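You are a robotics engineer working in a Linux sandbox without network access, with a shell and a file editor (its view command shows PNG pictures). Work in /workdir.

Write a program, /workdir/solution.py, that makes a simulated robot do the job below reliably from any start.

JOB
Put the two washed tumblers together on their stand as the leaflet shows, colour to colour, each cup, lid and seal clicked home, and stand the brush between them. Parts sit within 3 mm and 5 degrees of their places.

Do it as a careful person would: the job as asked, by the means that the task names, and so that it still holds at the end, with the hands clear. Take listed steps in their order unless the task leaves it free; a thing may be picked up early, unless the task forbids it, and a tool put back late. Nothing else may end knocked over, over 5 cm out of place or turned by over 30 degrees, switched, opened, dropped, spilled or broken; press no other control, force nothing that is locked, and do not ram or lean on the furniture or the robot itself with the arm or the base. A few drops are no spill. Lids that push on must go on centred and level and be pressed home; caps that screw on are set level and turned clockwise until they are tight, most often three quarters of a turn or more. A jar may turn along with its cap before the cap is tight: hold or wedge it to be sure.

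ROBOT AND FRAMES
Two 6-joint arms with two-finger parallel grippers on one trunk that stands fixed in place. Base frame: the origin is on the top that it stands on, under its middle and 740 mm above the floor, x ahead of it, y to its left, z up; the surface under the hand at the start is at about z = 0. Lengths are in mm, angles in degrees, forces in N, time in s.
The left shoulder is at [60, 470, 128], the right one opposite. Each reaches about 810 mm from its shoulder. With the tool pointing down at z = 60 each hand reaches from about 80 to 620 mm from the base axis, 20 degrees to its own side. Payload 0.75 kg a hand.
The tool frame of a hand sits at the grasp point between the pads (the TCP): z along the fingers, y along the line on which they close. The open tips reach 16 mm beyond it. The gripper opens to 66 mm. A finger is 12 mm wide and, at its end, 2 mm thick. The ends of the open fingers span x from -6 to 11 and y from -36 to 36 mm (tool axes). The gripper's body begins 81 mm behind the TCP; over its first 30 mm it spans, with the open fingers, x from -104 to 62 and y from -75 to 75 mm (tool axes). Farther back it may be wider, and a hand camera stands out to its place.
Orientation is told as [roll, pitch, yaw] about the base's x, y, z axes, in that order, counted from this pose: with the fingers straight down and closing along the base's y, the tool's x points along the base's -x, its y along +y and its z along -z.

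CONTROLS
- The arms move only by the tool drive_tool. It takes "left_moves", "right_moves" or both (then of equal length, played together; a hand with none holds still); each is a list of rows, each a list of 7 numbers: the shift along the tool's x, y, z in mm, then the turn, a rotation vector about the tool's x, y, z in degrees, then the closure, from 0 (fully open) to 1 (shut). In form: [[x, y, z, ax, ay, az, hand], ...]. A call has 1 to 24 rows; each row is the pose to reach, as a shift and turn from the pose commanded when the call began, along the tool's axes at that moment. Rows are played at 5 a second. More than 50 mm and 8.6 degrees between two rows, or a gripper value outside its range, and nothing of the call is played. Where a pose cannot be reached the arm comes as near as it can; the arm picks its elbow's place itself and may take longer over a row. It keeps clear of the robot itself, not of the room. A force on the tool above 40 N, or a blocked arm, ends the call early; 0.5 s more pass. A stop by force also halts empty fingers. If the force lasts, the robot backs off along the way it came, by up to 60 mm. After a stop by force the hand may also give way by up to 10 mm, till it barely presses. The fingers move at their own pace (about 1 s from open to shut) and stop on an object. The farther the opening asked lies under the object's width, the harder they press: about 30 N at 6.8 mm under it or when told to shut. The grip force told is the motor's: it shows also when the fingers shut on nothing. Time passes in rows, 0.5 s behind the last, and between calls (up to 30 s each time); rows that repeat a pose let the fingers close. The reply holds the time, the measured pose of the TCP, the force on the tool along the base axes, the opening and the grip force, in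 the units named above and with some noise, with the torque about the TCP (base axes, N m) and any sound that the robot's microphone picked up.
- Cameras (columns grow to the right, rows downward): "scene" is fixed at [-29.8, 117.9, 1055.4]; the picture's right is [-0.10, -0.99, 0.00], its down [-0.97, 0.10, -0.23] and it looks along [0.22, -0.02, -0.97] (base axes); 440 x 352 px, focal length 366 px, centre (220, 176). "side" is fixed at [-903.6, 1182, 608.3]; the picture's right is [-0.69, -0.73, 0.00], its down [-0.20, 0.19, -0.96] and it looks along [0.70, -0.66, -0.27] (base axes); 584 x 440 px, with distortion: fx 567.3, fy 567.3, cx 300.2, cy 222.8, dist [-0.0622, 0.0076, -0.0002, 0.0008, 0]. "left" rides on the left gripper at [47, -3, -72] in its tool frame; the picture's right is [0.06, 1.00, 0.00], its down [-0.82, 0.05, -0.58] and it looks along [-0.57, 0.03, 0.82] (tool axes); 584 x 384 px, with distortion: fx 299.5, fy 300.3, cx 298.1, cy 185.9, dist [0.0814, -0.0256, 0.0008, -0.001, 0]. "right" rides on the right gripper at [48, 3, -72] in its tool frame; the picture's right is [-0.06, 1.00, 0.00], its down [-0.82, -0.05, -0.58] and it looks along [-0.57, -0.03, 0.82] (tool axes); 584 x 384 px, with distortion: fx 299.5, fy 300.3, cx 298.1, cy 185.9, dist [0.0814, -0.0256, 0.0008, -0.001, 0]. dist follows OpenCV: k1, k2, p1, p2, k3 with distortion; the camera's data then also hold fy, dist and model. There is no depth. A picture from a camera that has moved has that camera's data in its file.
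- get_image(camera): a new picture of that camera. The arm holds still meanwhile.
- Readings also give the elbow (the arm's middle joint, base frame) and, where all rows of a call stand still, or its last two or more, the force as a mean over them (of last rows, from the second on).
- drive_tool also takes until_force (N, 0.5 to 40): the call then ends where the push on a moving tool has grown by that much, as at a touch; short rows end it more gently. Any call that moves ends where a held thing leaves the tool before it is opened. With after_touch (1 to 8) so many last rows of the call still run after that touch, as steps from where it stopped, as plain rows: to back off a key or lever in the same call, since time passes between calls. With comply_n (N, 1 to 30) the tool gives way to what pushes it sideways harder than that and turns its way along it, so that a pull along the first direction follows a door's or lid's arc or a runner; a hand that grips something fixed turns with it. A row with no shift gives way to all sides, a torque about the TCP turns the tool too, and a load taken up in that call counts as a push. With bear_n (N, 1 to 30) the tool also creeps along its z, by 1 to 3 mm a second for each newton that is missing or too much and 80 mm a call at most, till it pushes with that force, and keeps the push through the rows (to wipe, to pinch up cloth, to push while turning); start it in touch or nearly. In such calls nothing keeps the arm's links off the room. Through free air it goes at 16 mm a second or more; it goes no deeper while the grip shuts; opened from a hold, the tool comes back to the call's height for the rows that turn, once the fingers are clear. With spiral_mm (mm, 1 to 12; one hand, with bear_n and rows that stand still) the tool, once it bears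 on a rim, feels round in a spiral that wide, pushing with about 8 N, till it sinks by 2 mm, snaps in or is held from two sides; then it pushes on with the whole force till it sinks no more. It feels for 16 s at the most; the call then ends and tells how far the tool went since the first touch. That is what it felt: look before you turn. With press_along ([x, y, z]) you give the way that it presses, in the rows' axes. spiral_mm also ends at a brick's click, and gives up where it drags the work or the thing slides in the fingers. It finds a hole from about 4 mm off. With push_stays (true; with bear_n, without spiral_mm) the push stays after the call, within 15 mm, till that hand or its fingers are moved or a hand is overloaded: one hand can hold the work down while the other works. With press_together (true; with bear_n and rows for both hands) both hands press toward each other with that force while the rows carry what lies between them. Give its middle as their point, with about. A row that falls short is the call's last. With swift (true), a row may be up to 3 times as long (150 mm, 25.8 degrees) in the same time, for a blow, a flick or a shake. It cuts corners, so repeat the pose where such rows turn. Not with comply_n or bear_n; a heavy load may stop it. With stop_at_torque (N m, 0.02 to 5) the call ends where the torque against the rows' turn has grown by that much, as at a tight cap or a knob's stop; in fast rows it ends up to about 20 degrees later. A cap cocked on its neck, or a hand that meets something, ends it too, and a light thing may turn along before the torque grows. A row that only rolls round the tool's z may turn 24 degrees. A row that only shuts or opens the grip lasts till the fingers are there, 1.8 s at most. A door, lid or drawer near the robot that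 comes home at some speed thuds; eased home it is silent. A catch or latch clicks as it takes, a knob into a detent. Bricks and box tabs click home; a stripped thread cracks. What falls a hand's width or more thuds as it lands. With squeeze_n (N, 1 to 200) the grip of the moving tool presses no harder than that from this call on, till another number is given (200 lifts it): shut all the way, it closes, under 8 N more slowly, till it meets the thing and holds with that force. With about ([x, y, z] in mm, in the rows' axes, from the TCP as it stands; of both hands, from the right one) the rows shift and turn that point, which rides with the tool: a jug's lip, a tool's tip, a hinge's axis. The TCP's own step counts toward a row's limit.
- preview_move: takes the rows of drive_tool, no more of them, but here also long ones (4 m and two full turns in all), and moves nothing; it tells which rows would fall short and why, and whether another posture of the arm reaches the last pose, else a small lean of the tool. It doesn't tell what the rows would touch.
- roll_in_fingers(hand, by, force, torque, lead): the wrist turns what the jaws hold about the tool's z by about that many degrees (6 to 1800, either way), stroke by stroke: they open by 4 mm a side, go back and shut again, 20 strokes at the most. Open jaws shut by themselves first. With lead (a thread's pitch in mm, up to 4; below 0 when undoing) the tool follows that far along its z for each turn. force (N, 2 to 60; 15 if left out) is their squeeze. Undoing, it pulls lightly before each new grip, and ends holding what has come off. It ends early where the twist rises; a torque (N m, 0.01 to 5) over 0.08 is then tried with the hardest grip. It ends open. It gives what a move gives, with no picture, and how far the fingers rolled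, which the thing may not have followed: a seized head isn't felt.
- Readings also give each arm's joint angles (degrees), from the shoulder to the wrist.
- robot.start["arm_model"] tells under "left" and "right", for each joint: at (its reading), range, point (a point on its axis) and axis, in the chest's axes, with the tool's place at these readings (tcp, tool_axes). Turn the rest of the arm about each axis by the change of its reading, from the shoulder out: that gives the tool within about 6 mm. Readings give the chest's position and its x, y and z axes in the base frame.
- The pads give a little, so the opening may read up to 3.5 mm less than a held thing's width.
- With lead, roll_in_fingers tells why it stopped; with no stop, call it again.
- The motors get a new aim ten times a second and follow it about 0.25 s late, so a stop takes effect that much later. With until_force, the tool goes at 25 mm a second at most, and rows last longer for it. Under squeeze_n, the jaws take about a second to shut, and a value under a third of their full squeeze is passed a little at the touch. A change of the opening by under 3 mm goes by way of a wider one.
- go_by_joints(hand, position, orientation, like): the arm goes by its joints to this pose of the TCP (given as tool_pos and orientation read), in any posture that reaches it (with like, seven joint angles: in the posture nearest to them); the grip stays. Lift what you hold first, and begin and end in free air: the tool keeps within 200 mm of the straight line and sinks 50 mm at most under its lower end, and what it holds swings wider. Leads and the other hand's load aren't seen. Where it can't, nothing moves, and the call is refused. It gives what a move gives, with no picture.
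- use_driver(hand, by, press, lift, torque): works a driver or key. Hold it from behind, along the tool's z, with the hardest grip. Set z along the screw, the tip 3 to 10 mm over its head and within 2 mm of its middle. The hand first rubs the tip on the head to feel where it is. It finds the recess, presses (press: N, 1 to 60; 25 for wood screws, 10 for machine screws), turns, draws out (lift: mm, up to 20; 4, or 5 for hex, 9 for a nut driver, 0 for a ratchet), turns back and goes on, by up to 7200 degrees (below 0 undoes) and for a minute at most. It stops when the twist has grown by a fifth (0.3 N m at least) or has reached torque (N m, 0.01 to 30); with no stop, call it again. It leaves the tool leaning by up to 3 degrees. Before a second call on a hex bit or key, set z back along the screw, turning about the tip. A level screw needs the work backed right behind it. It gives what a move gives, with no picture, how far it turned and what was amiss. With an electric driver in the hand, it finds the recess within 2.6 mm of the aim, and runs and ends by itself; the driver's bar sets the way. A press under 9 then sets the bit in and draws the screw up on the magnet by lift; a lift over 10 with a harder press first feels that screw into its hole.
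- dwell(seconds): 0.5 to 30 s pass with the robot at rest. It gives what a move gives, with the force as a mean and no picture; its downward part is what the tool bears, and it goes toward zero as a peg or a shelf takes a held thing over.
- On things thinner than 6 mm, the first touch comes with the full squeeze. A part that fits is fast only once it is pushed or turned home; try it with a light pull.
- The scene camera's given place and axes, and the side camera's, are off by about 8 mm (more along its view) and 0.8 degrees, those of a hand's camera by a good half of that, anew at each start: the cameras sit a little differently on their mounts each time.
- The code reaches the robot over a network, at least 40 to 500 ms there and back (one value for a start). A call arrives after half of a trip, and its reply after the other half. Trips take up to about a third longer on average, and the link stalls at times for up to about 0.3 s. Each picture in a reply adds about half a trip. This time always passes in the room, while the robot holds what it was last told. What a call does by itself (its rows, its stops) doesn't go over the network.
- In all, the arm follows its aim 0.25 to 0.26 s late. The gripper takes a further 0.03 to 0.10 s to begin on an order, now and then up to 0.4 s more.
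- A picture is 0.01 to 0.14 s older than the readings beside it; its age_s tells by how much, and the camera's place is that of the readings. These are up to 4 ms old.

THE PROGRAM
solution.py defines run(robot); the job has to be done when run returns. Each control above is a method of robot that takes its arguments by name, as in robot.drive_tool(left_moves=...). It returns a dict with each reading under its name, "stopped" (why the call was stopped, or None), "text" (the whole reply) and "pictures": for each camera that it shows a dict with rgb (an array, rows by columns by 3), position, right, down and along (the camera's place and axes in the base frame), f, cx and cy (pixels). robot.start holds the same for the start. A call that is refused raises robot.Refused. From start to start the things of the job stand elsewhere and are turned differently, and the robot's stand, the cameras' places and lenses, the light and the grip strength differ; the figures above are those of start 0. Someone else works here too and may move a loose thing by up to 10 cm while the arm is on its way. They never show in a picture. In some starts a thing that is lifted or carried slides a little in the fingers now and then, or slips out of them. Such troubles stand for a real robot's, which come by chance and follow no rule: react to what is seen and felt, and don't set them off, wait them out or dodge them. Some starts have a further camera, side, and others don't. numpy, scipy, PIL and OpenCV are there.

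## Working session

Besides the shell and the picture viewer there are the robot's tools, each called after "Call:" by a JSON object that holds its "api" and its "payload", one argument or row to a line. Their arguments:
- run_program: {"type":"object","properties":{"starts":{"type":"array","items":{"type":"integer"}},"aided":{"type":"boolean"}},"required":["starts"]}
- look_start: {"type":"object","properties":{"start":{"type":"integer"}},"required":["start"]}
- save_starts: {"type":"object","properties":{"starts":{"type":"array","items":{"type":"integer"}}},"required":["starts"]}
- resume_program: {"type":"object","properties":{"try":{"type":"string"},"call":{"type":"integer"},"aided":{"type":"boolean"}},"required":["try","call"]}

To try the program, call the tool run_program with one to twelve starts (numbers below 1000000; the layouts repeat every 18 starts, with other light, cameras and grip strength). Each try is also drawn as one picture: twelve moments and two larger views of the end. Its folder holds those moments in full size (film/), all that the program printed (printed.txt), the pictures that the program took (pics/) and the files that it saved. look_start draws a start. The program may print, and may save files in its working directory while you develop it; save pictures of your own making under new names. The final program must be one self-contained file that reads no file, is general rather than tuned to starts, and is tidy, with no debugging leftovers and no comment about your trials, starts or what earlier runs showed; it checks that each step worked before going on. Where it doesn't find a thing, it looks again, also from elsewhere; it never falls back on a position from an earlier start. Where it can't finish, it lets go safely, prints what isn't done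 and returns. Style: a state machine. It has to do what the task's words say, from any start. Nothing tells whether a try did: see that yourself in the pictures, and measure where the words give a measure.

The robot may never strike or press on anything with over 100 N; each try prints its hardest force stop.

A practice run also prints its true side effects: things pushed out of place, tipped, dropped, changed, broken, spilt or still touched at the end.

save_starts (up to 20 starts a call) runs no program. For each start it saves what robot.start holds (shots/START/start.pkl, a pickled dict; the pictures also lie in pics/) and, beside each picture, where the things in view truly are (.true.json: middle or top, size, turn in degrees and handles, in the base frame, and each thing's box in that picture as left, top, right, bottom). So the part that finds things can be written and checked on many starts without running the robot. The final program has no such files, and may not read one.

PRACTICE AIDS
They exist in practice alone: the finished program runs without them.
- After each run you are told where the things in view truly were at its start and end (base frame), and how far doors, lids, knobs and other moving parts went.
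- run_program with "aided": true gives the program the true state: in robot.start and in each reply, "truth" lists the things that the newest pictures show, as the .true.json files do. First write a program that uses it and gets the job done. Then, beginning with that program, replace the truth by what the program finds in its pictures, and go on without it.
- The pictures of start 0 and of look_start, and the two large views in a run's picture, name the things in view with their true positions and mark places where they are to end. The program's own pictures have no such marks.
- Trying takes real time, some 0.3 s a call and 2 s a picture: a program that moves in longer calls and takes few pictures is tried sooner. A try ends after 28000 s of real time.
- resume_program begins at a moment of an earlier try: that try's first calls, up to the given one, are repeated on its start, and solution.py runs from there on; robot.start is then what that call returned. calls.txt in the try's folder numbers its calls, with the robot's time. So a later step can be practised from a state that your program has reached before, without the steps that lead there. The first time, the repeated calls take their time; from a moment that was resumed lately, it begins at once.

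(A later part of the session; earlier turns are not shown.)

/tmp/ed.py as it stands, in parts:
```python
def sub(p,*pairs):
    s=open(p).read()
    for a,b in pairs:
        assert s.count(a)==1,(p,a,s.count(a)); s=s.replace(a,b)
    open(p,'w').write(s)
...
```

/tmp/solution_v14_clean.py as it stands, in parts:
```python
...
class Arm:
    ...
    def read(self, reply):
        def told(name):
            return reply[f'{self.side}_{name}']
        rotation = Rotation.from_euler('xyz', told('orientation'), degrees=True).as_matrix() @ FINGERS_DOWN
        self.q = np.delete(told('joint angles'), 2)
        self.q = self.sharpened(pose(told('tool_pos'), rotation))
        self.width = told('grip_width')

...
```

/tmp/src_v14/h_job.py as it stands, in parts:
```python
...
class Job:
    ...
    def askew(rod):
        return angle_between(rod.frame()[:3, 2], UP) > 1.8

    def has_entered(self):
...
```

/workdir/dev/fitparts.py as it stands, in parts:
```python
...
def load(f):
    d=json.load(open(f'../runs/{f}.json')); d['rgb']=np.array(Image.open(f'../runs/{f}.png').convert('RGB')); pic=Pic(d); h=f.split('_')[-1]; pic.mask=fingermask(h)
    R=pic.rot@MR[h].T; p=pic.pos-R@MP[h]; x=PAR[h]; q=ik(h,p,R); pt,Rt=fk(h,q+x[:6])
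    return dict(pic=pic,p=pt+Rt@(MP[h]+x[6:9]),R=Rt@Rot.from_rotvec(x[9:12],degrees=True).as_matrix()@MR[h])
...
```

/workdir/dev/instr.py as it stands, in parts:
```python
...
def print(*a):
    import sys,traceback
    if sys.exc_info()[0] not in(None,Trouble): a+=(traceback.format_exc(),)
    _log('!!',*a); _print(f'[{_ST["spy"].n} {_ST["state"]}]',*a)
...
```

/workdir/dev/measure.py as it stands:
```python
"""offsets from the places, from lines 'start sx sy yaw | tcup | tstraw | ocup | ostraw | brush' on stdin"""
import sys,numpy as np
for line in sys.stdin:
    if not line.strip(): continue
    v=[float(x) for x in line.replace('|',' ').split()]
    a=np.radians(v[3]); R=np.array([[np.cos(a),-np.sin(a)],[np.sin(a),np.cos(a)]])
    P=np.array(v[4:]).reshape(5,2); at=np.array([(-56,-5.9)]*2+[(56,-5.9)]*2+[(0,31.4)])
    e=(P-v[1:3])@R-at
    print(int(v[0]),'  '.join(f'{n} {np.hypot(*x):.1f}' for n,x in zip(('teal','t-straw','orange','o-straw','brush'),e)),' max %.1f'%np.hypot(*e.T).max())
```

```bash
cd /workdir && python3 - <<'E'
exec(open('dev/ed.py').read())
sub('src/h_job.py',("UP) > 1.8\n","UP) > 1.5\n"))
E
cp -r src /tmp/src_v15; dev/build.sh; cp solution.py /tmp/solution_v15_clean.py; diff /tmp/solution_v14_clean.py solution.py
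```

```text
2382 solution.py
2009c2009
<         return angle_between(rod.frame()[:3, 2], UP) > 1.8
---
>         return angle_between(rod.frame()[:3, 2], UP) > 1.5
```

Call:
{"api": "run_program", "payload": {
  "starts": [300,301,302,303,304,305,306,307,308,309,310,311]
}}

```text
start 300: the program ran to its end; ended at 632 s after 405 calls; force stops 0; side effects: none; picture: runs/043_start300/film.png
truly, at the start (base frame, mm): tumbler stand middle [297.0, -75.0, 29.0], turned 3.0 degrees; teal silicone boot middle [190.0, -247.0, 15.0], turned 58.0 degrees; teal straw middle [322.0, -542.0, 18.0], turned -64.0 degrees; orange silicone boot middle [223.0, 310.0, 15.0], turned 26.0 degrees; orange straw middle [283.0, -463.0, 18.0], turned -64.0 degrees; straw brush middle [319.0, -493.0, 19.0], turned -64.0 degrees; teal tumbler middle [348.0, 43.0, 53.0], turned -107.0 degrees; teal tumbler lid middle [217.0, 96.0, 11.0], turned 50.0 degrees; teal straw seal middle [335.0, 125.0, 10.0], turned 166.0 degrees; orange tumbler middle [445.0, 136.0, 53.0], turned -68.0 degrees; orange tumbler lid middle [413.0, -241.0, 11.0], turned -64.0 degrees; orange straw seal middle [325.0, -337.0, 10.0], turned -36.0 degrees; leaflet middle [571.0, -154.0, 133.0], turned -91.0 degrees
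truly, at the end (base frame, mm): tumbler stand middle [297.0, -75.0, 29.0], turned 3.0 degrees; teal silicone boot middle [242.0, -84.0, 27.0], turned 60.0 degrees; teal straw middle [242.0, -84.0, 106.0], turned -74.0 degrees; orange silicone boot middle [354.0, -77.0, 27.0], turned 8.0 degrees; orange straw middle [354.0, -77.0, 106.0], turned 30.0 degrees; straw brush middle [295.0, -44.0, 99.0], turned -138.0 degrees; teal tumbler middle [242.0, -84.0, 69.0], turned -102.0 degrees; teal tumbler lid middle [242.0, -85.0, 123.0], turned 32.0 degrees; teal straw seal middle [242.0, -85.0, 136.0], turned 152.0 degrees; orange tumbler middle [354.0, -77.0, 69.0], turned -95.0 degrees; orange tumbler lid middle [354.0, -77.0, 123.0], turned -72.0 degrees; orange straw seal middle [354.0, -77.0, 136.0], turned -13.0 degrees; straw rest middle [302.0, -501.0, 10.0], turned -64.0 degrees; leaflet middle [571.0, -154.0, 133.0], turned -91.0 degrees
lift (orange cup): stopped in row 5 (left hand): the held thing left the tool; the commanded pose is now the measured one
aim (orange straw): it has swung in the fingers
All parts are in their places.

start 301: the program ran to its end; ended at 563 s after 390 calls; force stops 0; side effects: none; picture: runs/043_start301/film.png
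truly, at the start (base frame, mm): tumbler stand middle [314.0, -93.0, 29.0], turned -97.0 degrees; teal silicone boot middle [173.0, -143.0, 15.0], turned 54.0 degrees; teal straw middle [243.0, -436.0, 18.0], turned -108.0 degrees; orange silicone boot middle [141.0, 169.0, 15.0], turned 51.0 degrees; orange straw middle [270.0, -353.0, 18.0], turned -108.0 degrees; straw brush middle [274.0, -400.0, 19.0], turned -108.0 degrees; teal tumbler middle [341.0, 118.0, 53.0], turned -107.0 degrees; teal tumbler lid middle [241.0, 148.0, 11.0], turned -133.0 degrees; teal straw seal middle [446.0, 318.0, 10.0], turned -54.0 degrees; orange tumbler middle [344.0, 226.0, 53.0], turned -45.0 degrees; orange tumbler lid middle [376.0, -247.0, 11.0], turned -88.0 degrees; orange straw seal middle [212.0, -252.0, 10.0], turned -65.0 degrees; leaflet middle [560.0, -52.0, 133.0], turned -93.0 degrees; straw rest middle [256.0, -394.0, 10.0], turned -108.0 degrees
truly, at the end (base frame, mm): tumbler stand middle [314.0, -93.0, 29.0], turned -97.0 degrees; teal silicone boot middle [315.0, -35.0, 27.0], turned 59.0 degrees; teal straw middle [316.0, -34.0, 106.0], turned -90.0 degrees; orange silicone boot middle [301.0, -147.0, 27.0], turned 14.0 degrees; orange straw middle [302.0, -147.0, 106.0], turned -60.0 degrees; straw brush middle [346.0, -97.0, 99.0], turned 10.0 degrees; teal tumbler middle [315.0, -35.0, 69.0], turned -124.0 degrees; teal tumbler lid middle [315.0, -35.0, 123.0], turned -137.0 degrees; teal straw seal middle [315.0, -35.0, 136.0], turned -99.0 degrees; orange tumbler middle [301.0, -147.0, 69.0], turned -67.0 degrees; orange tumbler lid middle [301.0, -147.0, 123.0], turned -124.0 degrees; orange straw seal middle [301.0, -147.0, 136.0], turned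 -113.0 degrees; straw rest middle [256.0, -394.0, 10.0], turned -109.0 degrees
All parts are in their places.

start 302: the program ran to its end; ended at 1409 s after 768 calls; force stops 0; side effects: none; picture: runs/043_start302/film.png
truly, at the start (base frame, mm): tumbler stand middle [405.0, -29.0, 29.0], turned 119.0 degrees; teal silicone boot middle [187.0, -168.0, 15.0], turned -50.0 degrees; teal straw middle [265.0, -481.0, 18.0], turned -85.0 degrees; orange silicone boot middle [207.0, 191.0, 15.0], turned 91.0 degrees; orange straw middle [257.0, -393.0, 18.0], turned -85.0 degrees; straw brush middle [280.0, -435.0, 19.0], turned -85.0 degrees; teal tumbler middle [416.0, 143.0, 53.0], turned -95.0 degrees; teal tumbler lid middle [315.0, 157.0, 11.0], turned 165.0 degrees; teal straw seal middle [300.0, 251.0, 10.0], turned -88.0 degrees; orange tumbler middle [464.0, 266.0, 53.0], turned -112.0 degrees; orange tumbler lid middle [354.0, -189.0, 11.0], turned -93.0 degrees; orange straw seal middle [285.0, -204.0, 10.0], turned -64.0 degrees; leaflet middle [625.0, -86.0, 133.0], turned -88.0 degrees
truly, at the end (base frame, mm): tumbler stand middle [406.0, -30.0, 29.0], turned 119.0 degrees; teal silicone boot middle [439.0, -76.0, 27.0], turned -91.0 degrees; teal straw middle [439.0, -77.0, 106.0], turned -31.0 degrees; orange silicone boot middle [384.0, 21.0, 27.0], turned 100.0 degrees; orange straw middle [385.0, 22.0, 106.0], turned -46.0 degrees; straw brush middle [380.0, -44.0, 99.0], turned -98.0 degrees; teal tumbler middle [439.0, -76.0, 69.0], turned -117.0 degrees; teal tumbler lid middle [439.0, -76.0, 123.0], turned 158.0 degrees; teal straw seal middle [439.0, -76.0, 136.0], turned -1.0 degrees; orange tumbler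 middle [384.0, 21.0, 69.0], turned -151.0 degrees; orange tumbler lid middle [384.0, 21.0, 123.0], turned -66.0 degrees; orange straw seal middle [384.0, 21.0, 136.0], turned -58.0 degrees; straw rest middle [261.0, -437.0, 10.0], turned -85.0 degrees
grasp (teal seal): the fingers did not close on it
grasp (teal seal): the fingers did not close on it
grasp (teal seal): the fingers did not close on it
grasp (teal seal): the fingers did not close on it
grasp (teal seal): the fingers did not close on it
grasp (teal seal): the fingers did not close on it
grasp (teal seal): the fingers did not close on it
grasp (teal seal): the fingers did not close on it
lift (teal seal): stopped in row 4 (left hand): the held thing left the tool; the commanded pose is now the measured one
lift (teal seal): stopped in row 4 (left hand): the held thing left the tool; the commanded pose is now the measured one
All parts are in their places.

start 303: the program ran to its end; ended at 721 s after 419 calls; force stops 0; side effects: none; picture: runs/043_start303/film.png
truly, at the start (base frame, mm): tumbler stand middle [341.0, -138.0, 29.0], turned 60.0 degrees; teal silicone boot middle [169.0, -291.0, 15.0], turned 122.0 degrees; teal straw middle [455.0, -513.0, 18.0], turned -58.0 degrees; orange silicone boot middle [248.0, 23.0, 15.0], turned -173.0 degrees; orange straw middle [408.0, -438.0, 18.0], turned -58.0 degrees; straw brush middle [447.0, -465.0, 19.0], turned -58.0 degrees; teal tumbler middle [408.0, 98.0, 53.0], turned -95.0 degrees; teal tumbler lid middle [254.0, 164.0, 11.0], turned 67.0 degrees; teal straw seal middle [479.0, 291.0, 10.0], turned 37.0 degrees; orange tumbler middle [416.0, 190.0, 53.0], turned -58.0 degrees; orange tumbler lid middle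 [436.0, -334.0, 11.0], turned -95.0 degrees; orange straw seal middle [242.0, -333.0, 10.0], turned -63.0 degrees; leaflet middle [611.0, -153.0, 133.0], turned -85.0 degrees; straw rest middle [431.0, -475.0, 10.0], turned -58.0 degrees
truly, at the end (base frame, mm): tumbler stand middle [341.0, -138.0, 29.0], turned 60.0 degrees; teal silicone boot middle [319.0, -189.0, 27.0], turned 123.0 degrees; teal straw middle [320.0, -189.0, 106.0], turned 1.0 degrees; orange silicone boot middle [374.0, -92.0, 27.0], turned 164.0 degrees; orange straw middle [375.0, -92.0, 106.0], turned -90.0 degrees; straw brush middle [315.0, -123.0, 99.0], turned -125.0 degrees; teal tumbler middle [319.0, -189.0, 69.0], turned -108.0 degrees; teal tumbler lid middle [319.0, -189.0, 123.0], turned 37.0 degrees; teal straw seal middle [319.0, -189.0, 136.0], turned -51.0 degrees; orange tumbler middle [374.0, -92.0, 69.0], turned -72.0 degrees; orange tumbler lid middle [374.0, -92.0, 123.0], turned -84.0 degrees; orange straw seal middle [374.0, -92.0, 136.0], turned -32.0 degrees; straw rest middle [429.0, -473.0, 10.0], turned -58.0 degrees
All parts are in their places.

start 304: the program ran to its end; ended at 563 s after 372 calls; force stops 0; side effects: none; picture: runs/043_start304/film.png
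truly, at the start (base frame, mm): tumbler stand middle [277.0, -12.0, 29.0], turned 141.0 degrees; teal silicone boot middle [458.0, 40.0, 15.0], turned 38.0 degrees; teal straw middle [224.0, -357.0, 18.0], turned -114.0 degrees; orange silicone boot middle [234.0, 154.0, 15.0], turned 160.0 degrees; orange straw middle [260.0, -277.0, 18.0], turned -114.0 degrees; straw brush middle [260.0, -324.0, 19.0], turned -114.0 degrees; teal tumbler middle [332.0, 192.0, 53.0], turned -33.0 degrees; teal tumbler lid middle [306.0, 357.0, 11.0], turned -97.0 degrees; teal straw seal middle [355.0, 441.0, 10.0], turned -112.0 degrees; orange tumbler middle [406.0, 289.0, 53.0], turned -93.0 degrees; orange tumbler lid middle [454.0, -145.0, 11.0], turned 31.0 degrees; orange straw seal middle [265.0, -159.0, 10.0], turned -94.0 degrees; straw rest middle [242.0, -317.0, 10.0], turned -114.0 degrees; leaflet middle [622.0, 111.0, 133.0], turned -88.0 degrees
truly, at the end (base frame, mm): tumbler stand middle [277.0, -12.0, 29.0], turned 141.0 degrees; teal silicone boot middle [324.0, -42.0, 27.0], turned 43.0 degrees; teal straw middle [323.0, -42.0, 106.0], turned -89.0 degrees; orange silicone boot middle [238.0, 28.0, 27.0], turned 134.0 degrees; orange straw middle [237.0, 28.0, 106.0], turned -30.0 degrees; straw brush middle [259.0, -36.0, 99.0], turned -74.0 degrees; teal tumbler middle [324.0, -42.0, 69.0], turned -43.0 degrees; teal tumbler lid middle [324.0, -42.0, 123.0], turned -122.0 degrees; teal straw seal middle [324.0, -42.0, 136.0], turned -159.0 degrees; orange tumbler middle [238.0, 28.0, 69.0], turned -137.0 degrees; orange tumbler lid middle [238.0, 28.0, 123.0], turned 48.0 degrees; orange straw seal middle [238.0, 28.0, 136.0], turned -56.0 degrees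; straw rest middle [242.0, -317.0, 10.0], turned -114.0 degrees
approach (orange boot): it is not where it was
All parts are in their places.

start 305: the program ran to its end; ended at 608 s after 406 calls; force stops 0; side effects: none; picture: runs/043_start305/film.png
truly, at the start (base frame, mm): tumbler stand middle [361.0, -7.0, 29.0], turned -2.0 degrees; teal silicone boot middle [287.0, -159.0, 15.0], turned 150.0 degrees; teal straw middle [315.0, -450.0, 18.0], turned -88.0 degrees; orange silicone boot middle [85.0, 52.0, 15.0], turned -1.0 degrees; orange straw middle [312.0, -362.0, 18.0], turned -88.0 degrees; straw brush middle [332.0, -405.0, 19.0], turned -88.0 degrees; teal tumbler middle [370.0, 116.0, 53.0], turned -110.0 degrees; teal tumbler lid middle [248.0, 245.0, 11.0], turned 174.0 degrees; teal straw seal middle [484.0, 305.0, 10.0], turned -103.0 degrees; orange tumbler middle [464.0, 230.0, 53.0], turned -101.0 degrees; orange tumbler lid middle [416.0, -217.0, 11.0], turned 160.0 degrees; orange straw seal middle [387.0, -302.0, 10.0], turned -84.0 degrees; leaflet middle [598.0, -33.0, 133.0], turned -90.0 degrees; straw rest middle [313.0, -406.0, 10.0], turned -88.0 degrees
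truly, at the end (base frame, mm): tumbler stand middle [362.0, -7.0, 29.0], turned -2.0 degrees; teal silicone boot middle [306.0, -10.0, 27.0], turned 152.0 degrees; teal straw middle [305.0, -10.0, 106.0], turned -1.0 degrees; orange silicone boot middle [417.0, -16.0, 27.0], turned -108.0 degrees; orange straw middle [417.0, -15.0, 106.0], turned 15.0 degrees; straw brush middle [362.0, 26.0, 99.0], turned -19.0 degrees; teal tumbler middle [306.0, -10.0, 69.0], turned -116.0 degrees; teal tumbler lid middle [306.0, -10.0, 123.0], turned 168.0 degrees; teal straw seal middle [306.0, -10.0, 136.0], turned -135.0 degrees; orange tumbler middle [417.0, -16.0, 69.0], turned -131.0 degrees; orange tumbler lid middle [417.0, -16.0, 123.0], turned 177.0 degrees; orange straw seal middle [417.0, -16.0, 136.0], turned -88.0 degrees; straw rest middle [313.0, -406.0, 10.0], turned -88.0 degrees
All parts are in their places.

start 306: the program ran to its end; ended at 642 s after 439 calls; force stops 0; side effects: none; picture: runs/043_start306/film.png
truly, at the start (base frame, mm): tumbler stand middle [353.0, 74.0, 29.0], turned -50.0 degrees; teal silicone boot middle [298.0, -89.0, 15.0], turned -76.0 degrees; teal straw middle [210.0, -365.0, 18.0], turned -122.0 degrees; orange silicone boot middle [132.0, 203.0, 15.0], turned -135.0 degrees; orange straw middle [257.0, -291.0, 18.0], turned -122.0 degrees; straw brush middle [250.0, -338.0, 19.0], turned -122.0 degrees; teal tumbler middle [428.0, 236.0, 53.0], turned -112.0 degrees; teal tumbler lid middle [247.0, 300.0, 11.0], turned -122.0 degrees; teal straw seal middle [335.0, 431.0, 10.0], turned -68.0 degrees; orange tumbler middle [494.0, 338.0, 53.0], turned 115.0 degrees; orange tumbler lid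 middle [430.0, -142.0, 11.0], turned -68.0 degrees; orange straw seal middle [354.0, -186.0, 10.0], turned -101.0 degrees; leaflet middle [583.0, 49.0, 133.0], turned -90.0 degrees; straw rest middle [233.0, -328.0, 10.0], turned -122.0 degrees
truly, at the end (base frame, mm): tumbler stand middle [353.0, 73.0, 29.0], turned -50.0 degrees; teal silicone boot middle [313.0, 112.0, 27.0], turned -65.0 degrees; teal straw middle [313.0, 113.0, 106.0], turned -15.0 degrees; orange silicone boot middle [383.0, 27.0, 27.0], turned -117.0 degrees; orange straw middle [384.0, 28.0, 106.0], turned 16.0 degrees; straw brush middle [378.0, 93.0, 99.0], turned 66.0 degrees; teal tumbler middle [313.0, 112.0, 69.0], turned -139.0 degrees; teal tumbler lid middle [313.0, 112.0, 123.0], turned -136.0 degrees; teal straw seal middle [313.0, 112.0, 136.0], turned -112.0 degrees; orange tumbler middle [383.0, 27.0, 69.0], turned 67.0 degrees; orange tumbler lid middle [383.0, 27.0, 123.0], turned -47.0 degrees; orange straw seal middle [383.0, 27.0, 136.0], turned -111.0 degrees; straw rest middle [234.0, -328.0, 10.0], turned -122.0 degrees
carry (brush): stopped in row 22 (right hand): the held thing left the tool; the commanded pose is now the measured one
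aim (brush): it has swung in the fingers
All parts are in their places.

start 307: the program ran to its end; ended at 737 s after 487 calls; force stops 0; side effects: none; picture: runs/043_start307/film.png
truly, at the start (base frame, mm): tumbler stand middle [316.0, 58.0, 29.0], turned -94.0 degrees; teal silicone boot middle [131.0, -65.0, 15.0], turned 16.0 degrees; teal straw middle [270.0, -390.0, 18.0], turned -72.0 degrees; orange silicone boot middle [434.0, -24.0, 15.0], turned -132.0 degrees; orange straw middle [242.0, -306.0, 18.0], turned -72.0 degrees; straw brush middle [274.0, -341.0, 19.0], turned -72.0 degrees; teal tumbler middle [438.0, 196.0, 53.0], turned -122.0 degrees; teal tumbler lid middle [176.0, 207.0, 11.0], turned -137.0 degrees; teal straw seal middle [358.0, 336.0, 10.0], turned 15.0 degrees; orange tumbler middle [459.0, 291.0, 53.0], turned -91.0 degrees; orange tumbler lid middle [408.0, -189.0, 11.0], turned 67.0 degrees; orange straw seal middle [346.0, -102.0, 10.0], turned -141.0 degrees; leaflet middle [613.0, 54.0, 133.0], turned -91.0 degrees; straw rest middle [256.0, -348.0, 10.0], turned -72.0 degrees
truly, at the end (base frame, mm): tumbler stand middle [316.0, 58.0, 29.0], turned -94.0 degrees; teal silicone boot middle [315.0, 115.0, 27.0], turned 42.0 degrees; teal straw middle [316.0, 115.0, 106.0], turned -30.0 degrees; orange silicone boot middle [306.0, 2.0, 27.0], turned -125.0 degrees; orange straw middle [306.0, 3.0, 106.0], turned 14.0 degrees; straw brush middle [348.0, 57.0, 99.0], turned 15.0 degrees; teal tumbler middle [315.0, 115.0, 69.0], turned -118.0 degrees; teal tumbler lid middle [315.0, 115.0, 123.0], turned -120.0 degrees; teal straw seal middle [315.0, 115.0, 136.0], turned 75.0 degrees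; orange tumbler middle [306.0, 2.0, 69.0], turned -128.0 degrees; orange tumbler lid middle [306.0, 2.0, 123.0], turned 77.0 degrees; orange straw seal middle [306.0, 2.0, 136.0], turned -138.0 degrees; straw rest middle [256.0, -348.0, 10.0], turned -72.0 degrees
carry (orange cup): stopped in row 10 (left hand): the held thing left the tool; the commanded pose is now the measured one
approach (orange lid): it is not where it was
carry (teal seal): stopped in row 14 (left hand): the held thing left the tool; the commanded pose is now the measured one
All parts are in their places.

start 308: the program ran to its end; ended at 746 s after 400 calls; force stops 0; side effects: none; picture: runs/043_start308/film.png
truly, at the start (base frame, mm): tumbler stand middle [341.0, -94.0, 29.0], turned -83.0 degrees; teal silicone boot middle [175.0, -191.0, 15.0], turned 94.0 degrees; teal straw middle [350.0, -470.0, 18.0], turned -69.0 degrees; orange silicone boot middle [473.0, -90.0, 15.0], turned 58.0 degrees; orange straw middle [318.0, -388.0, 18.0], turned -69.0 degrees; straw brush middle [351.0, -421.0, 19.0], turned -69.0 degrees; teal tumbler middle [464.0, 44.0, 53.0], turned -105.0 degrees; teal tumbler lid middle [162.0, 142.0, 11.0], turned 127.0 degrees; teal straw seal middle [483.0, 251.0, 10.0], turned -101.0 degrees; orange tumbler middle [334.0, 124.0, 53.0], turned -77.0 degrees; orange tumbler lid middle [400.0, -266.0, 11.0], turned -86.0 degrees; orange straw seal middle [282.0, -256.0, 10.0], turned -47.0 degrees; leaflet middle [624.0, -70.0, 133.0], turned -90.0 degrees; straw rest middle [334.0, -429.0, 10.0], turned -69.0 degrees
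truly, at the end (base frame, mm): tumbler stand middle [341.0, -94.0, 29.0], turned -83.0 degrees; teal silicone boot middle [329.0, -38.0, 27.0], turned 113.0 degrees; teal straw middle [330.0, -37.0, 106.0], turned -90.0 degrees; orange silicone boot middle [342.0, -149.0, 27.0], turned 50.0 degrees; orange straw middle [341.0, -150.0, 106.0], turned -72.0 degrees; straw brush middle [371.0, -89.0, 99.0], turned 21.0 degrees; teal tumbler middle [329.0, -38.0, 69.0], turned -125.0 degrees; teal tumbler lid middle [329.0, -38.0, 123.0], turned 110.0 degrees; teal straw seal middle [329.0, -38.0, 136.0], turned -131.0 degrees; orange tumbler middle [342.0, -149.0, 69.0], turned -89.0 degrees; orange tumbler lid middle [342.0, -149.0, 123.0], turned -66.0 degrees; orange straw seal middle [342.0, -149.0, 136.0], turned -12.0 degrees; straw rest middle [334.0, -429.0, 10.0], turned -69.0 degrees
aim (brush): it has swung in the fingers
All parts are in their places.

start 309: the program ran to its end; ended at 698 s after 487 calls; force stops 0; side effects: none; picture: runs/043_start309/film.png
truly, at the start (base frame, mm): tumbler stand middle [366.0, -106.0, 29.0], turned -90.0 degrees; teal silicone boot middle [474.0, -108.0, 15.0], turned -2.0 degrees; teal straw middle [360.0, -507.0, 18.0], turned -78.0 degrees; orange silicone boot middle [270.0, 22.0, 15.0], turned -95.0 degrees; orange straw middle [341.0, -421.0, 18.0], turned -78.0 degrees; straw brush middle [369.0, -459.0, 19.0], turned -78.0 degrees; teal tumbler middle [453.0, 48.0, 53.0], turned -78.0 degrees; teal tumbler lid middle [229.0, 192.0, 11.0], turned -86.0 degrees; teal straw seal middle [355.0, 295.0, 10.0], turned -100.0 degrees; orange tumbler middle [479.0, 160.0, 53.0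], turned 64.0 degrees; orange tumbler lid middle [443.0, -304.0, 11.0], turned -102.0 degrees; orange straw seal middle [285.0, -304.0, 10.0], turned -99.0 degrees; leaflet middle [627.0, -139.0, 133.0], turned -89.0 degrees; straw rest middle [351.0, -464.0, 10.0], turned -78.0 degrees
truly, at the end (base frame, mm): tumbler stand middle [366.0, -106.0, 29.0], turned -90.0 degrees; teal silicone boot middle [361.0, -49.0, 27.0], turned 41.0 degrees; teal straw middle [360.0, -49.0, 106.0], turned -91.0 degrees; orange silicone boot middle [360.0, -162.0, 27.0], turned -116.0 degrees; orange straw middle [360.0, -161.0, 106.0], turned 71.0 degrees; straw brush middle [398.0, -106.0, 99.0], turned 9.0 degrees; teal tumbler middle [361.0, -49.0, 69.0], turned -91.0 degrees; teal tumbler lid middle [361.0, -49.0, 123.0], turned -100.0 degrees; teal straw seal middle [361.0, -49.0, 136.0], turned -128.0 degrees; orange tumbler middle [360.0, -162.0, 69.0], turned -11.0 degrees; orange tumbler lid middle [360.0, -162.0, 123.0], turned -74.0 degrees; orange straw seal middle [360.0, -162.0, 136.0], turned -85.0 degrees; straw rest middle [350.0, -463.0, 10.0], turned -78.0 degrees
carry (orange straw): stopped in row 15 (right hand): the held thing left the tool; the commanded pose is now the measured one
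carry (brush): stopped in row 1 (right hand): the held thing left the tool; the commanded pose is now the measured one
All parts are in their places.

start 310: the program ran to its end; ended at 718 s after 450 calls; force stops 0; side effects: none; picture: runs/043_start310/film.png
truly, at the start (base frame, mm): tumbler stand middle [312.0, -128.0, 29.0], turned -24.0 degrees; teal silicone boot middle [125.0, -285.0, 15.0], turned 172.0 degrees; teal straw middle [315.0, -511.0, 18.0], turned -52.0 degrees; orange silicone boot middle [120.0, -192.0, 15.0], turned -33.0 degrees; orange straw middle [261.0, -441.0, 18.0], turned -52.0 degrees; straw brush middle [303.0, -464.0, 19.0], turned -52.0 degrees; teal tumbler middle [335.0, 38.0, 53.0], turned -85.0 degrees; teal tumbler lid middle [215.0, 151.0, 11.0], turned 11.0 degrees; teal straw seal middle [231.0, 287.0, 10.0], turned -108.0 degrees; orange tumbler middle [376.0, 184.0, 53.0], turned -70.0 degrees; orange tumbler lid middle [385.0, -328.0, 11.0], turned -94.0 degrees; orange straw seal middle [262.0, -335.0, 10.0], turned -97.0 degrees; leaflet middle [558.0, -109.0, 133.0], turned -93.0 degrees; straw rest middle [288.0, -476.0, 10.0], turned -52.0 degrees
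truly, at the end (base frame, mm): tumbler stand middle [312.0, -128.0, 29.0], turned -24.0 degrees; teal silicone boot middle [259.0, -110.0, 27.0], turned 105.0 degrees; teal straw middle [260.0, -110.0, 106.0], turned -74.0 degrees; orange silicone boot middle [360.0, -156.0, 27.0], turned -18.0 degrees; orange straw middle [359.0, -156.0, 106.0], turned 11.0 degrees; straw brush middle [324.0, -100.0, 99.0], turned -153.0 degrees; teal tumbler middle [259.0, -110.0, 69.0], turned -85.0 degrees; teal tumbler lid middle [259.0, -110.0, 123.0], turned 1.0 degrees; teal straw seal middle [259.0, -110.0, 136.0], turned -120.0 degrees; orange tumbler middle [360.0, -156.0, 69.0], turned -130.0 degrees; orange tumbler lid middle [360.0, -156.0, 123.0], turned -13.0 degrees; orange straw seal middle [360.0, -156.0, 136.0], turned -79.0 degrees; straw rest middle [286.0, -473.0, 10.0], turned -53.0 degrees
approach (teal boot): it is not where it was
carry (teal seal): stopped in row 12 (left hand): the held thing left the tool; the commanded pose is now the measured one
All parts are in their places.

start 311: the program ran to its end; ended at 680 s after 480 calls; force stops 0; side effects: none; picture: runs/043_start311/film.png
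truly, at the start (base frame, mm): tumbler stand middle [352.0, -117.0, 29.0], turned 0.0 degrees; teal silicone boot middle [166.0, 22.0, 15.0], turned 12.0 degrees; teal straw middle [294.0, -453.0, 18.0], turned -120.0 degrees; orange silicone boot middle [200.0, 247.0, 15.0], turned -120.0 degrees; orange straw middle [338.0, -377.0, 18.0], turned -120.0 degrees; straw brush middle [333.0, -424.0, 19.0], turned -120.0 degrees; teal tumbler middle [309.0, 9.0, 53.0], turned -108.0 degrees; teal tumbler lid middle [393.0, 102.0, 11.0], turned 115.0 degrees; teal straw seal middle [304.0, 140.0, 10.0], turned 73.0 degrees; orange tumbler middle [495.0, 209.0, 53.0], turned -62.0 degrees; orange tumbler lid middle [414.0, -269.0, 11.0], turned -88.0 degrees; orange straw seal middle [270.0, -269.0, 10.0], turned -82.0 degrees; leaflet middle [587.0, -75.0, 133.0], turned -90.0 degrees; straw rest middle [316.0, -415.0, 10.0], turned -120.0 degrees
truly, at the end (base frame, mm): tumbler stand middle [352.0, -116.0, 29.0], turned 0.0 degrees; teal silicone boot middle [297.0, -123.0, 27.0], turned -4.0 degrees; teal straw middle [297.0, -123.0, 106.0], turned -1.0 degrees; orange silicone boot middle [409.0, -122.0, 27.0], turned -61.0 degrees; orange straw middle [410.0, -123.0, 106.0], turned 15.0 degrees; straw brush middle [353.0, -86.0, 99.0], turned -139.0 degrees; teal tumbler middle [297.0, -123.0, 69.0], turned -112.0 degrees; teal tumbler lid middle [297.0, -123.0, 123.0], turned 112.0 degrees; teal straw seal middle [297.0, -123.0, 136.0], turned 55.0 degrees; orange tumbler middle [409.0, -122.0, 69.0], turned -57.0 degrees; orange tumbler lid middle [409.0, -122.0, 123.0], turned -77.0 degrees; orange straw seal middle [409.0, -122.0, 136.0], turned -72.0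 degrees; straw rest middle [317.0, -415.0, 10.0], turned -120.0 degrees
All parts are in their places.
```

```bash
cd /workdir; python3 dev/measure.py <<'E' | awk '{printf "%s:%s  ",$1,$NF} END{print ""}'
300 297 -75 3 | 242 -84 | 242 -84 | 354 -77 | 354 -77 | 295 -44
301 314 -93 -97 | 315 -35 | 316 -34 | 301 -147 | 302 -147 | 346 -97
302 406 -30 119 | 439 -76 | 439 -77 | 384 21 | 385 22 | 380 -44
303 341 -138 60 | 319 -189 | 320 -189 | 374 -92 | 375 -92 | 315 -123
304 277 -12 141 | 324 -42 | 323 -42 | 238 28 | 237 28 | 259 -36
305 362 -7 -2 | 306 -10 | 305 -10 | 417 -16 | 417 -15 | 362 26
306 353 73 -50 | 313 112 | 313 113 | 383 27 | 384 28 | 378 93
307 316 58 -94 | 315 115 | 316 115 | 306 2 | 306 3 | 348 57
308 341 -94 -83 | 329 -38 | 330 -37 | 342 -149 | 341 -150 | 371 -89
309 366 -106 -90 | 361 -49 | 360 -49 | 360 -162 | 360 -161 | 398 -106
310 312 -128 -24 | 259 -110 | 260 -110 | 360 -156 | 359 -156 | 324 -100
311 352 -116 0 | 297 -123 | 297 -123 | 409 -122 | 410 -123 | 353 -86
E
python3 - <<'E'
import glob,json,numpy as np
for f in sorted(glob.glob('/workdir/runs/043_start302/pics/*.json')):
    n=int(f.split('/')[-1][:3]); d=json.load(open(f)); p=np.array(d['position']); a=np.array(d['along'])
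    if 235<n<720 and p[2]<175 and a[2]<-.5: print(f.split('/')[-1][:-5],p.round(),'->',(p-a*(p[2]-10)/a[2]).round()[:2],end=' | ')
E
```

```text
300:1.2  301:2.9  302:1.9  303:1.9  304:1.8  305:2.0  306:1.8  307:2.1  308:2.7  309:1.3  310:1.8  311:2.3  
407_left [194. 335. 145.] -> [373. 187.] | 535_right [146.  79. 112.] -> [140.  82.] | 538_right [146.  82. 108.] -> [139.  85.] | 547_right [147.  80. 138.] -> [138.  85.] | 552_left [117. 178. 129.] -> [159.  10.] | 560_left [116. 178. 119.] -> [153.  28.] | 575_left [142. 178. 128.] -> [140.   9.] | 584_left [143. 177. 120.] -> [143.  17.] | 646_right [215.   2. 139.] -> [265.  36.] | 671_right [ 243. -263.  108.] -> [ 328. -160.] | 704_right [ 352. -470.  147.] -> [ 349. -483.] | 
```

```bash
cd /workdir && python3 - <<'E'
import glob,json,numpy as np
for f in sorted(glob.glob('/workdir/runs/043_start302/pics/*.json')):
    n=int(f.split('/')[-1][:3]); d=json.load(open(f)); p=np.array(d['position']); a=np.array(d['along'])
    if 225<n<545: print(f.split('/')[-1][:-5],p.round().astype(int).tolist(),'%.2f'%a[2],end=' | ')
E
```

```text
226_right [349, -36, 208] -0.61 | 246_left [487, 265, 287] -0.41 | 247_right [347, -38, 219] -0.59 | 249_right [334, -25, 225] -0.58 | 260_left [237, 183, 98] -0.37 | 271_left [240, 181, 99] -0.37 | 272_right [334, -24, 222] -0.58 | 276_left [178, 356, 110] -0.42 | 278_right [233, 50, 131] -0.44 | 280_left [336, 410, 111] -0.41 | 287_left [244, 181, 99] -0.36 | 295_left [241, 181, 97] -0.35 | 296_right [260, -467, 332] -0.94 | 299_left [183, 356, 111] -0.43 | 300_left [182, 356, 110] -0.43 | 301_left [182, 356, 110] -0.43 | 305_left [367, 322, 98] -0.34 | 311_left [364, 324, 95] -0.34 | 312_right [259, -467, 333] -0.94 | 316_left [144, 190, 111] -0.44 | 317_left [144, 190, 111] -0.44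 | 319_left [144, 190, 111] -0.44 | 321_left [204, 338, 345] -0.96 | 323_left [287, 269, 335] -0.84 | 325_left [151, 296, 344] -0.97 | 327_left [240, 395, 340] -0.96 | 330_left [203, 201, 333] -0.84 | 332_left [344, 356, 329] -0.84 | 334_left [86, 272, 343] -0.96 | 336_left [255, 463, 342] -0.97 | 338_left [105, 172, 334] -0.84 | 341_left [368, 462, 331] -0.84 | 343_left [20, 278, 344] -0.96 | 345_right [111, -171, 322] -0.85 | 347_right [212, -204, 323] -0.85 | 352_right [292, -273, 323] -0.85 | 354_right [93, -280, 332] -0.97 | 356_right [153, -301, 333] -0.97 | 358_right [24, -282, 335] -0.97 | 361_right [207, -343, 331] -0.97 | 363_right [345, -364, 322] -0.85 | 365_right [242, -400, 333] -0.97 | 367_right [254, -468, 332] -0.97 | 369_right [361, -470, 322] -0.85 | 373_left [362, 312, 102] -0.35 | 379_left [361, 318, 94] -0.33 | 380_right [363, -471, 322] -0.85 | 384_left [142, 193, 113] -0.44 | 385_left [142, 193, 112] -0.44 | 386_left [142, 193, 112] -0.44 | 389_left [231, 184, 99] -0.37 | 397_left [229, 185, 97] -0.37 | 398_right [364, -471, 322] -0.85 | 401_left [147, 190, 113] -0.44 | 404_left [334, 409, 112] -0.42 | 407_left [194, 335, 145] -0.50 | 410_left [361, 313, 99] -0.34 | 418_left [360, 316, 95] -0.34 | 419_right [364, -471, 321] -0.85 | 421_left [361, 314, 96] -0.34 | 424_left [102, 185, 113] -0.44 | 428_left [205, 374, 113] -0.41 | 431_left [340, 288, 75] -0.09 | 440_left [340, 290, 74] -0.09 | 441_right [364, -471, 321] -0.85 | 446_left [93, 188, 112] -0.44 | 447_left [93, 188, 112] -0.44 | 448_left [93, 188, 112] -0.44 | 450_left [202, 337, 343] -0.96 | 452_left [152, 295, 345] -0.97 | 454_left [289, 269, 332] -0.84 | 456_left [204, 200, 331] -0.84 | 458_left [243, 394, 343] -0.96 | 460_left [85, 277, 342] -0.97 | 462_left [342, 358, 331] -0.84 | 465_left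 [103, 169, 332] -0.84 | 467_left [259, 461, 345] -0.96 | 469_left [18, 281, 343] -0.96 | 471_right [112, -174, 317] -0.86 | 473_right [210, -207, 320] -0.86 | 475_left [366, 458, 331] -0.84 | 480_right [292, -271, 320] -0.85 | 483_right [92, -284, 334] -0.97 | 485_right [154, -302, 332] -0.97 | 487_right [22, -280, 333] -0.97 | 489_right [208, -342, 331] -0.97 | 491_right [343, -367, 319] -0.85 | 493_right [241, -402, 332] -0.97 | 496_right [254, -468, 332] -0.97 | 498_right [363, -468, 322] -0.85 | 502_left [341, 270, 76] -0.09 | 513_left [344, 273, 77] -0.09 | 514_right [365, -468, 323] -0.85 | 518_left [84, 186, 114] -0.44 | 519_left [84, 187, 114] -0.44 | 521_left [84, 187, 114] -0.44 | 526_right [240, 120, 60] -0.12 | 534_left [105, 218, 230] -0.67 | 535_right [146, 79, 112] -1.00 | 537_left [105, 218, 230] -0.67 | 538_right [146, 82, 108] -1.00 | 
```

View /workdir/runs/043_start302/film.png

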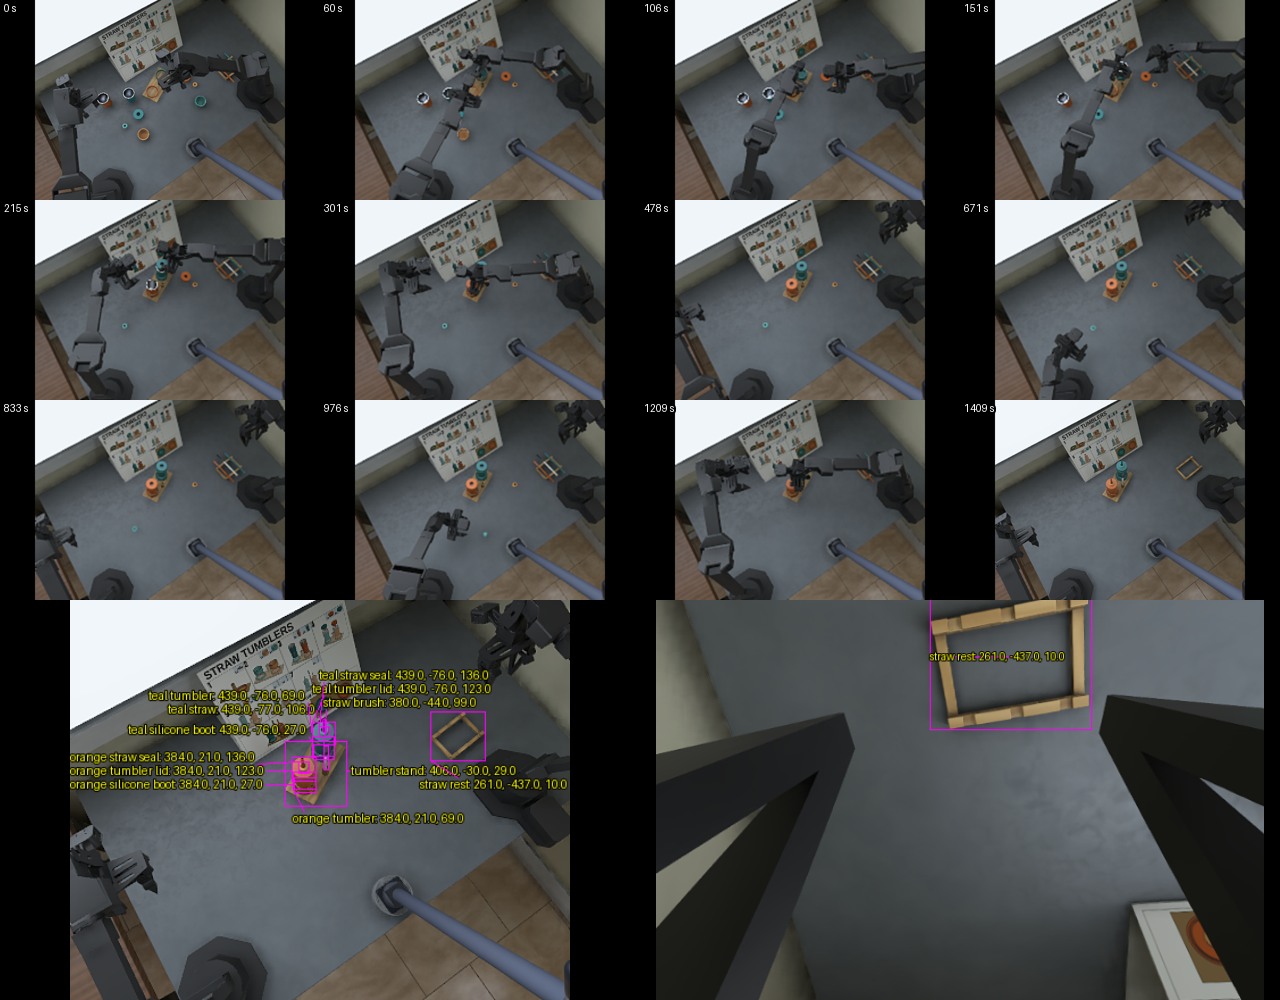

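```bash
cd /workdir; cmp solution.py /tmp/solution_v15_clean.py && echo same; wc -l src/*.py solution.py; cat runs/043_start302/printed.txt | head -80
```

```text
same
   146 src/a_geometry.py
   201 src/b_shapes.py
   115 src/c_picture.py
   306 src/d_estimate.py
   225 src/e_arm.py
   460 src/f_scene.py
   363 src/g_plan.py
   566 src/h_job.py
  2382 solution.py
  4764 total
grasp (teal seal): the fingers did not close on it
grasp (teal seal): the fingers did not close on it
grasp (teal seal): the fingers did not close on it
grasp (teal seal): the fingers did not close on it
grasp (teal seal): the fingers did not close on it
grasp (teal seal): the fingers did not close on it
grasp (teal seal): the fingers did not close on it
grasp (teal seal): the fingers did not close on it
lift (teal seal): stopped in row 4 (left hand): the held thing left the tool; the commanded pose is now the measured one
lift (teal seal): stopped in row 4 (left hand): the held thing left the tool; the commanded pose is now the measured one
All parts are in their places.
```

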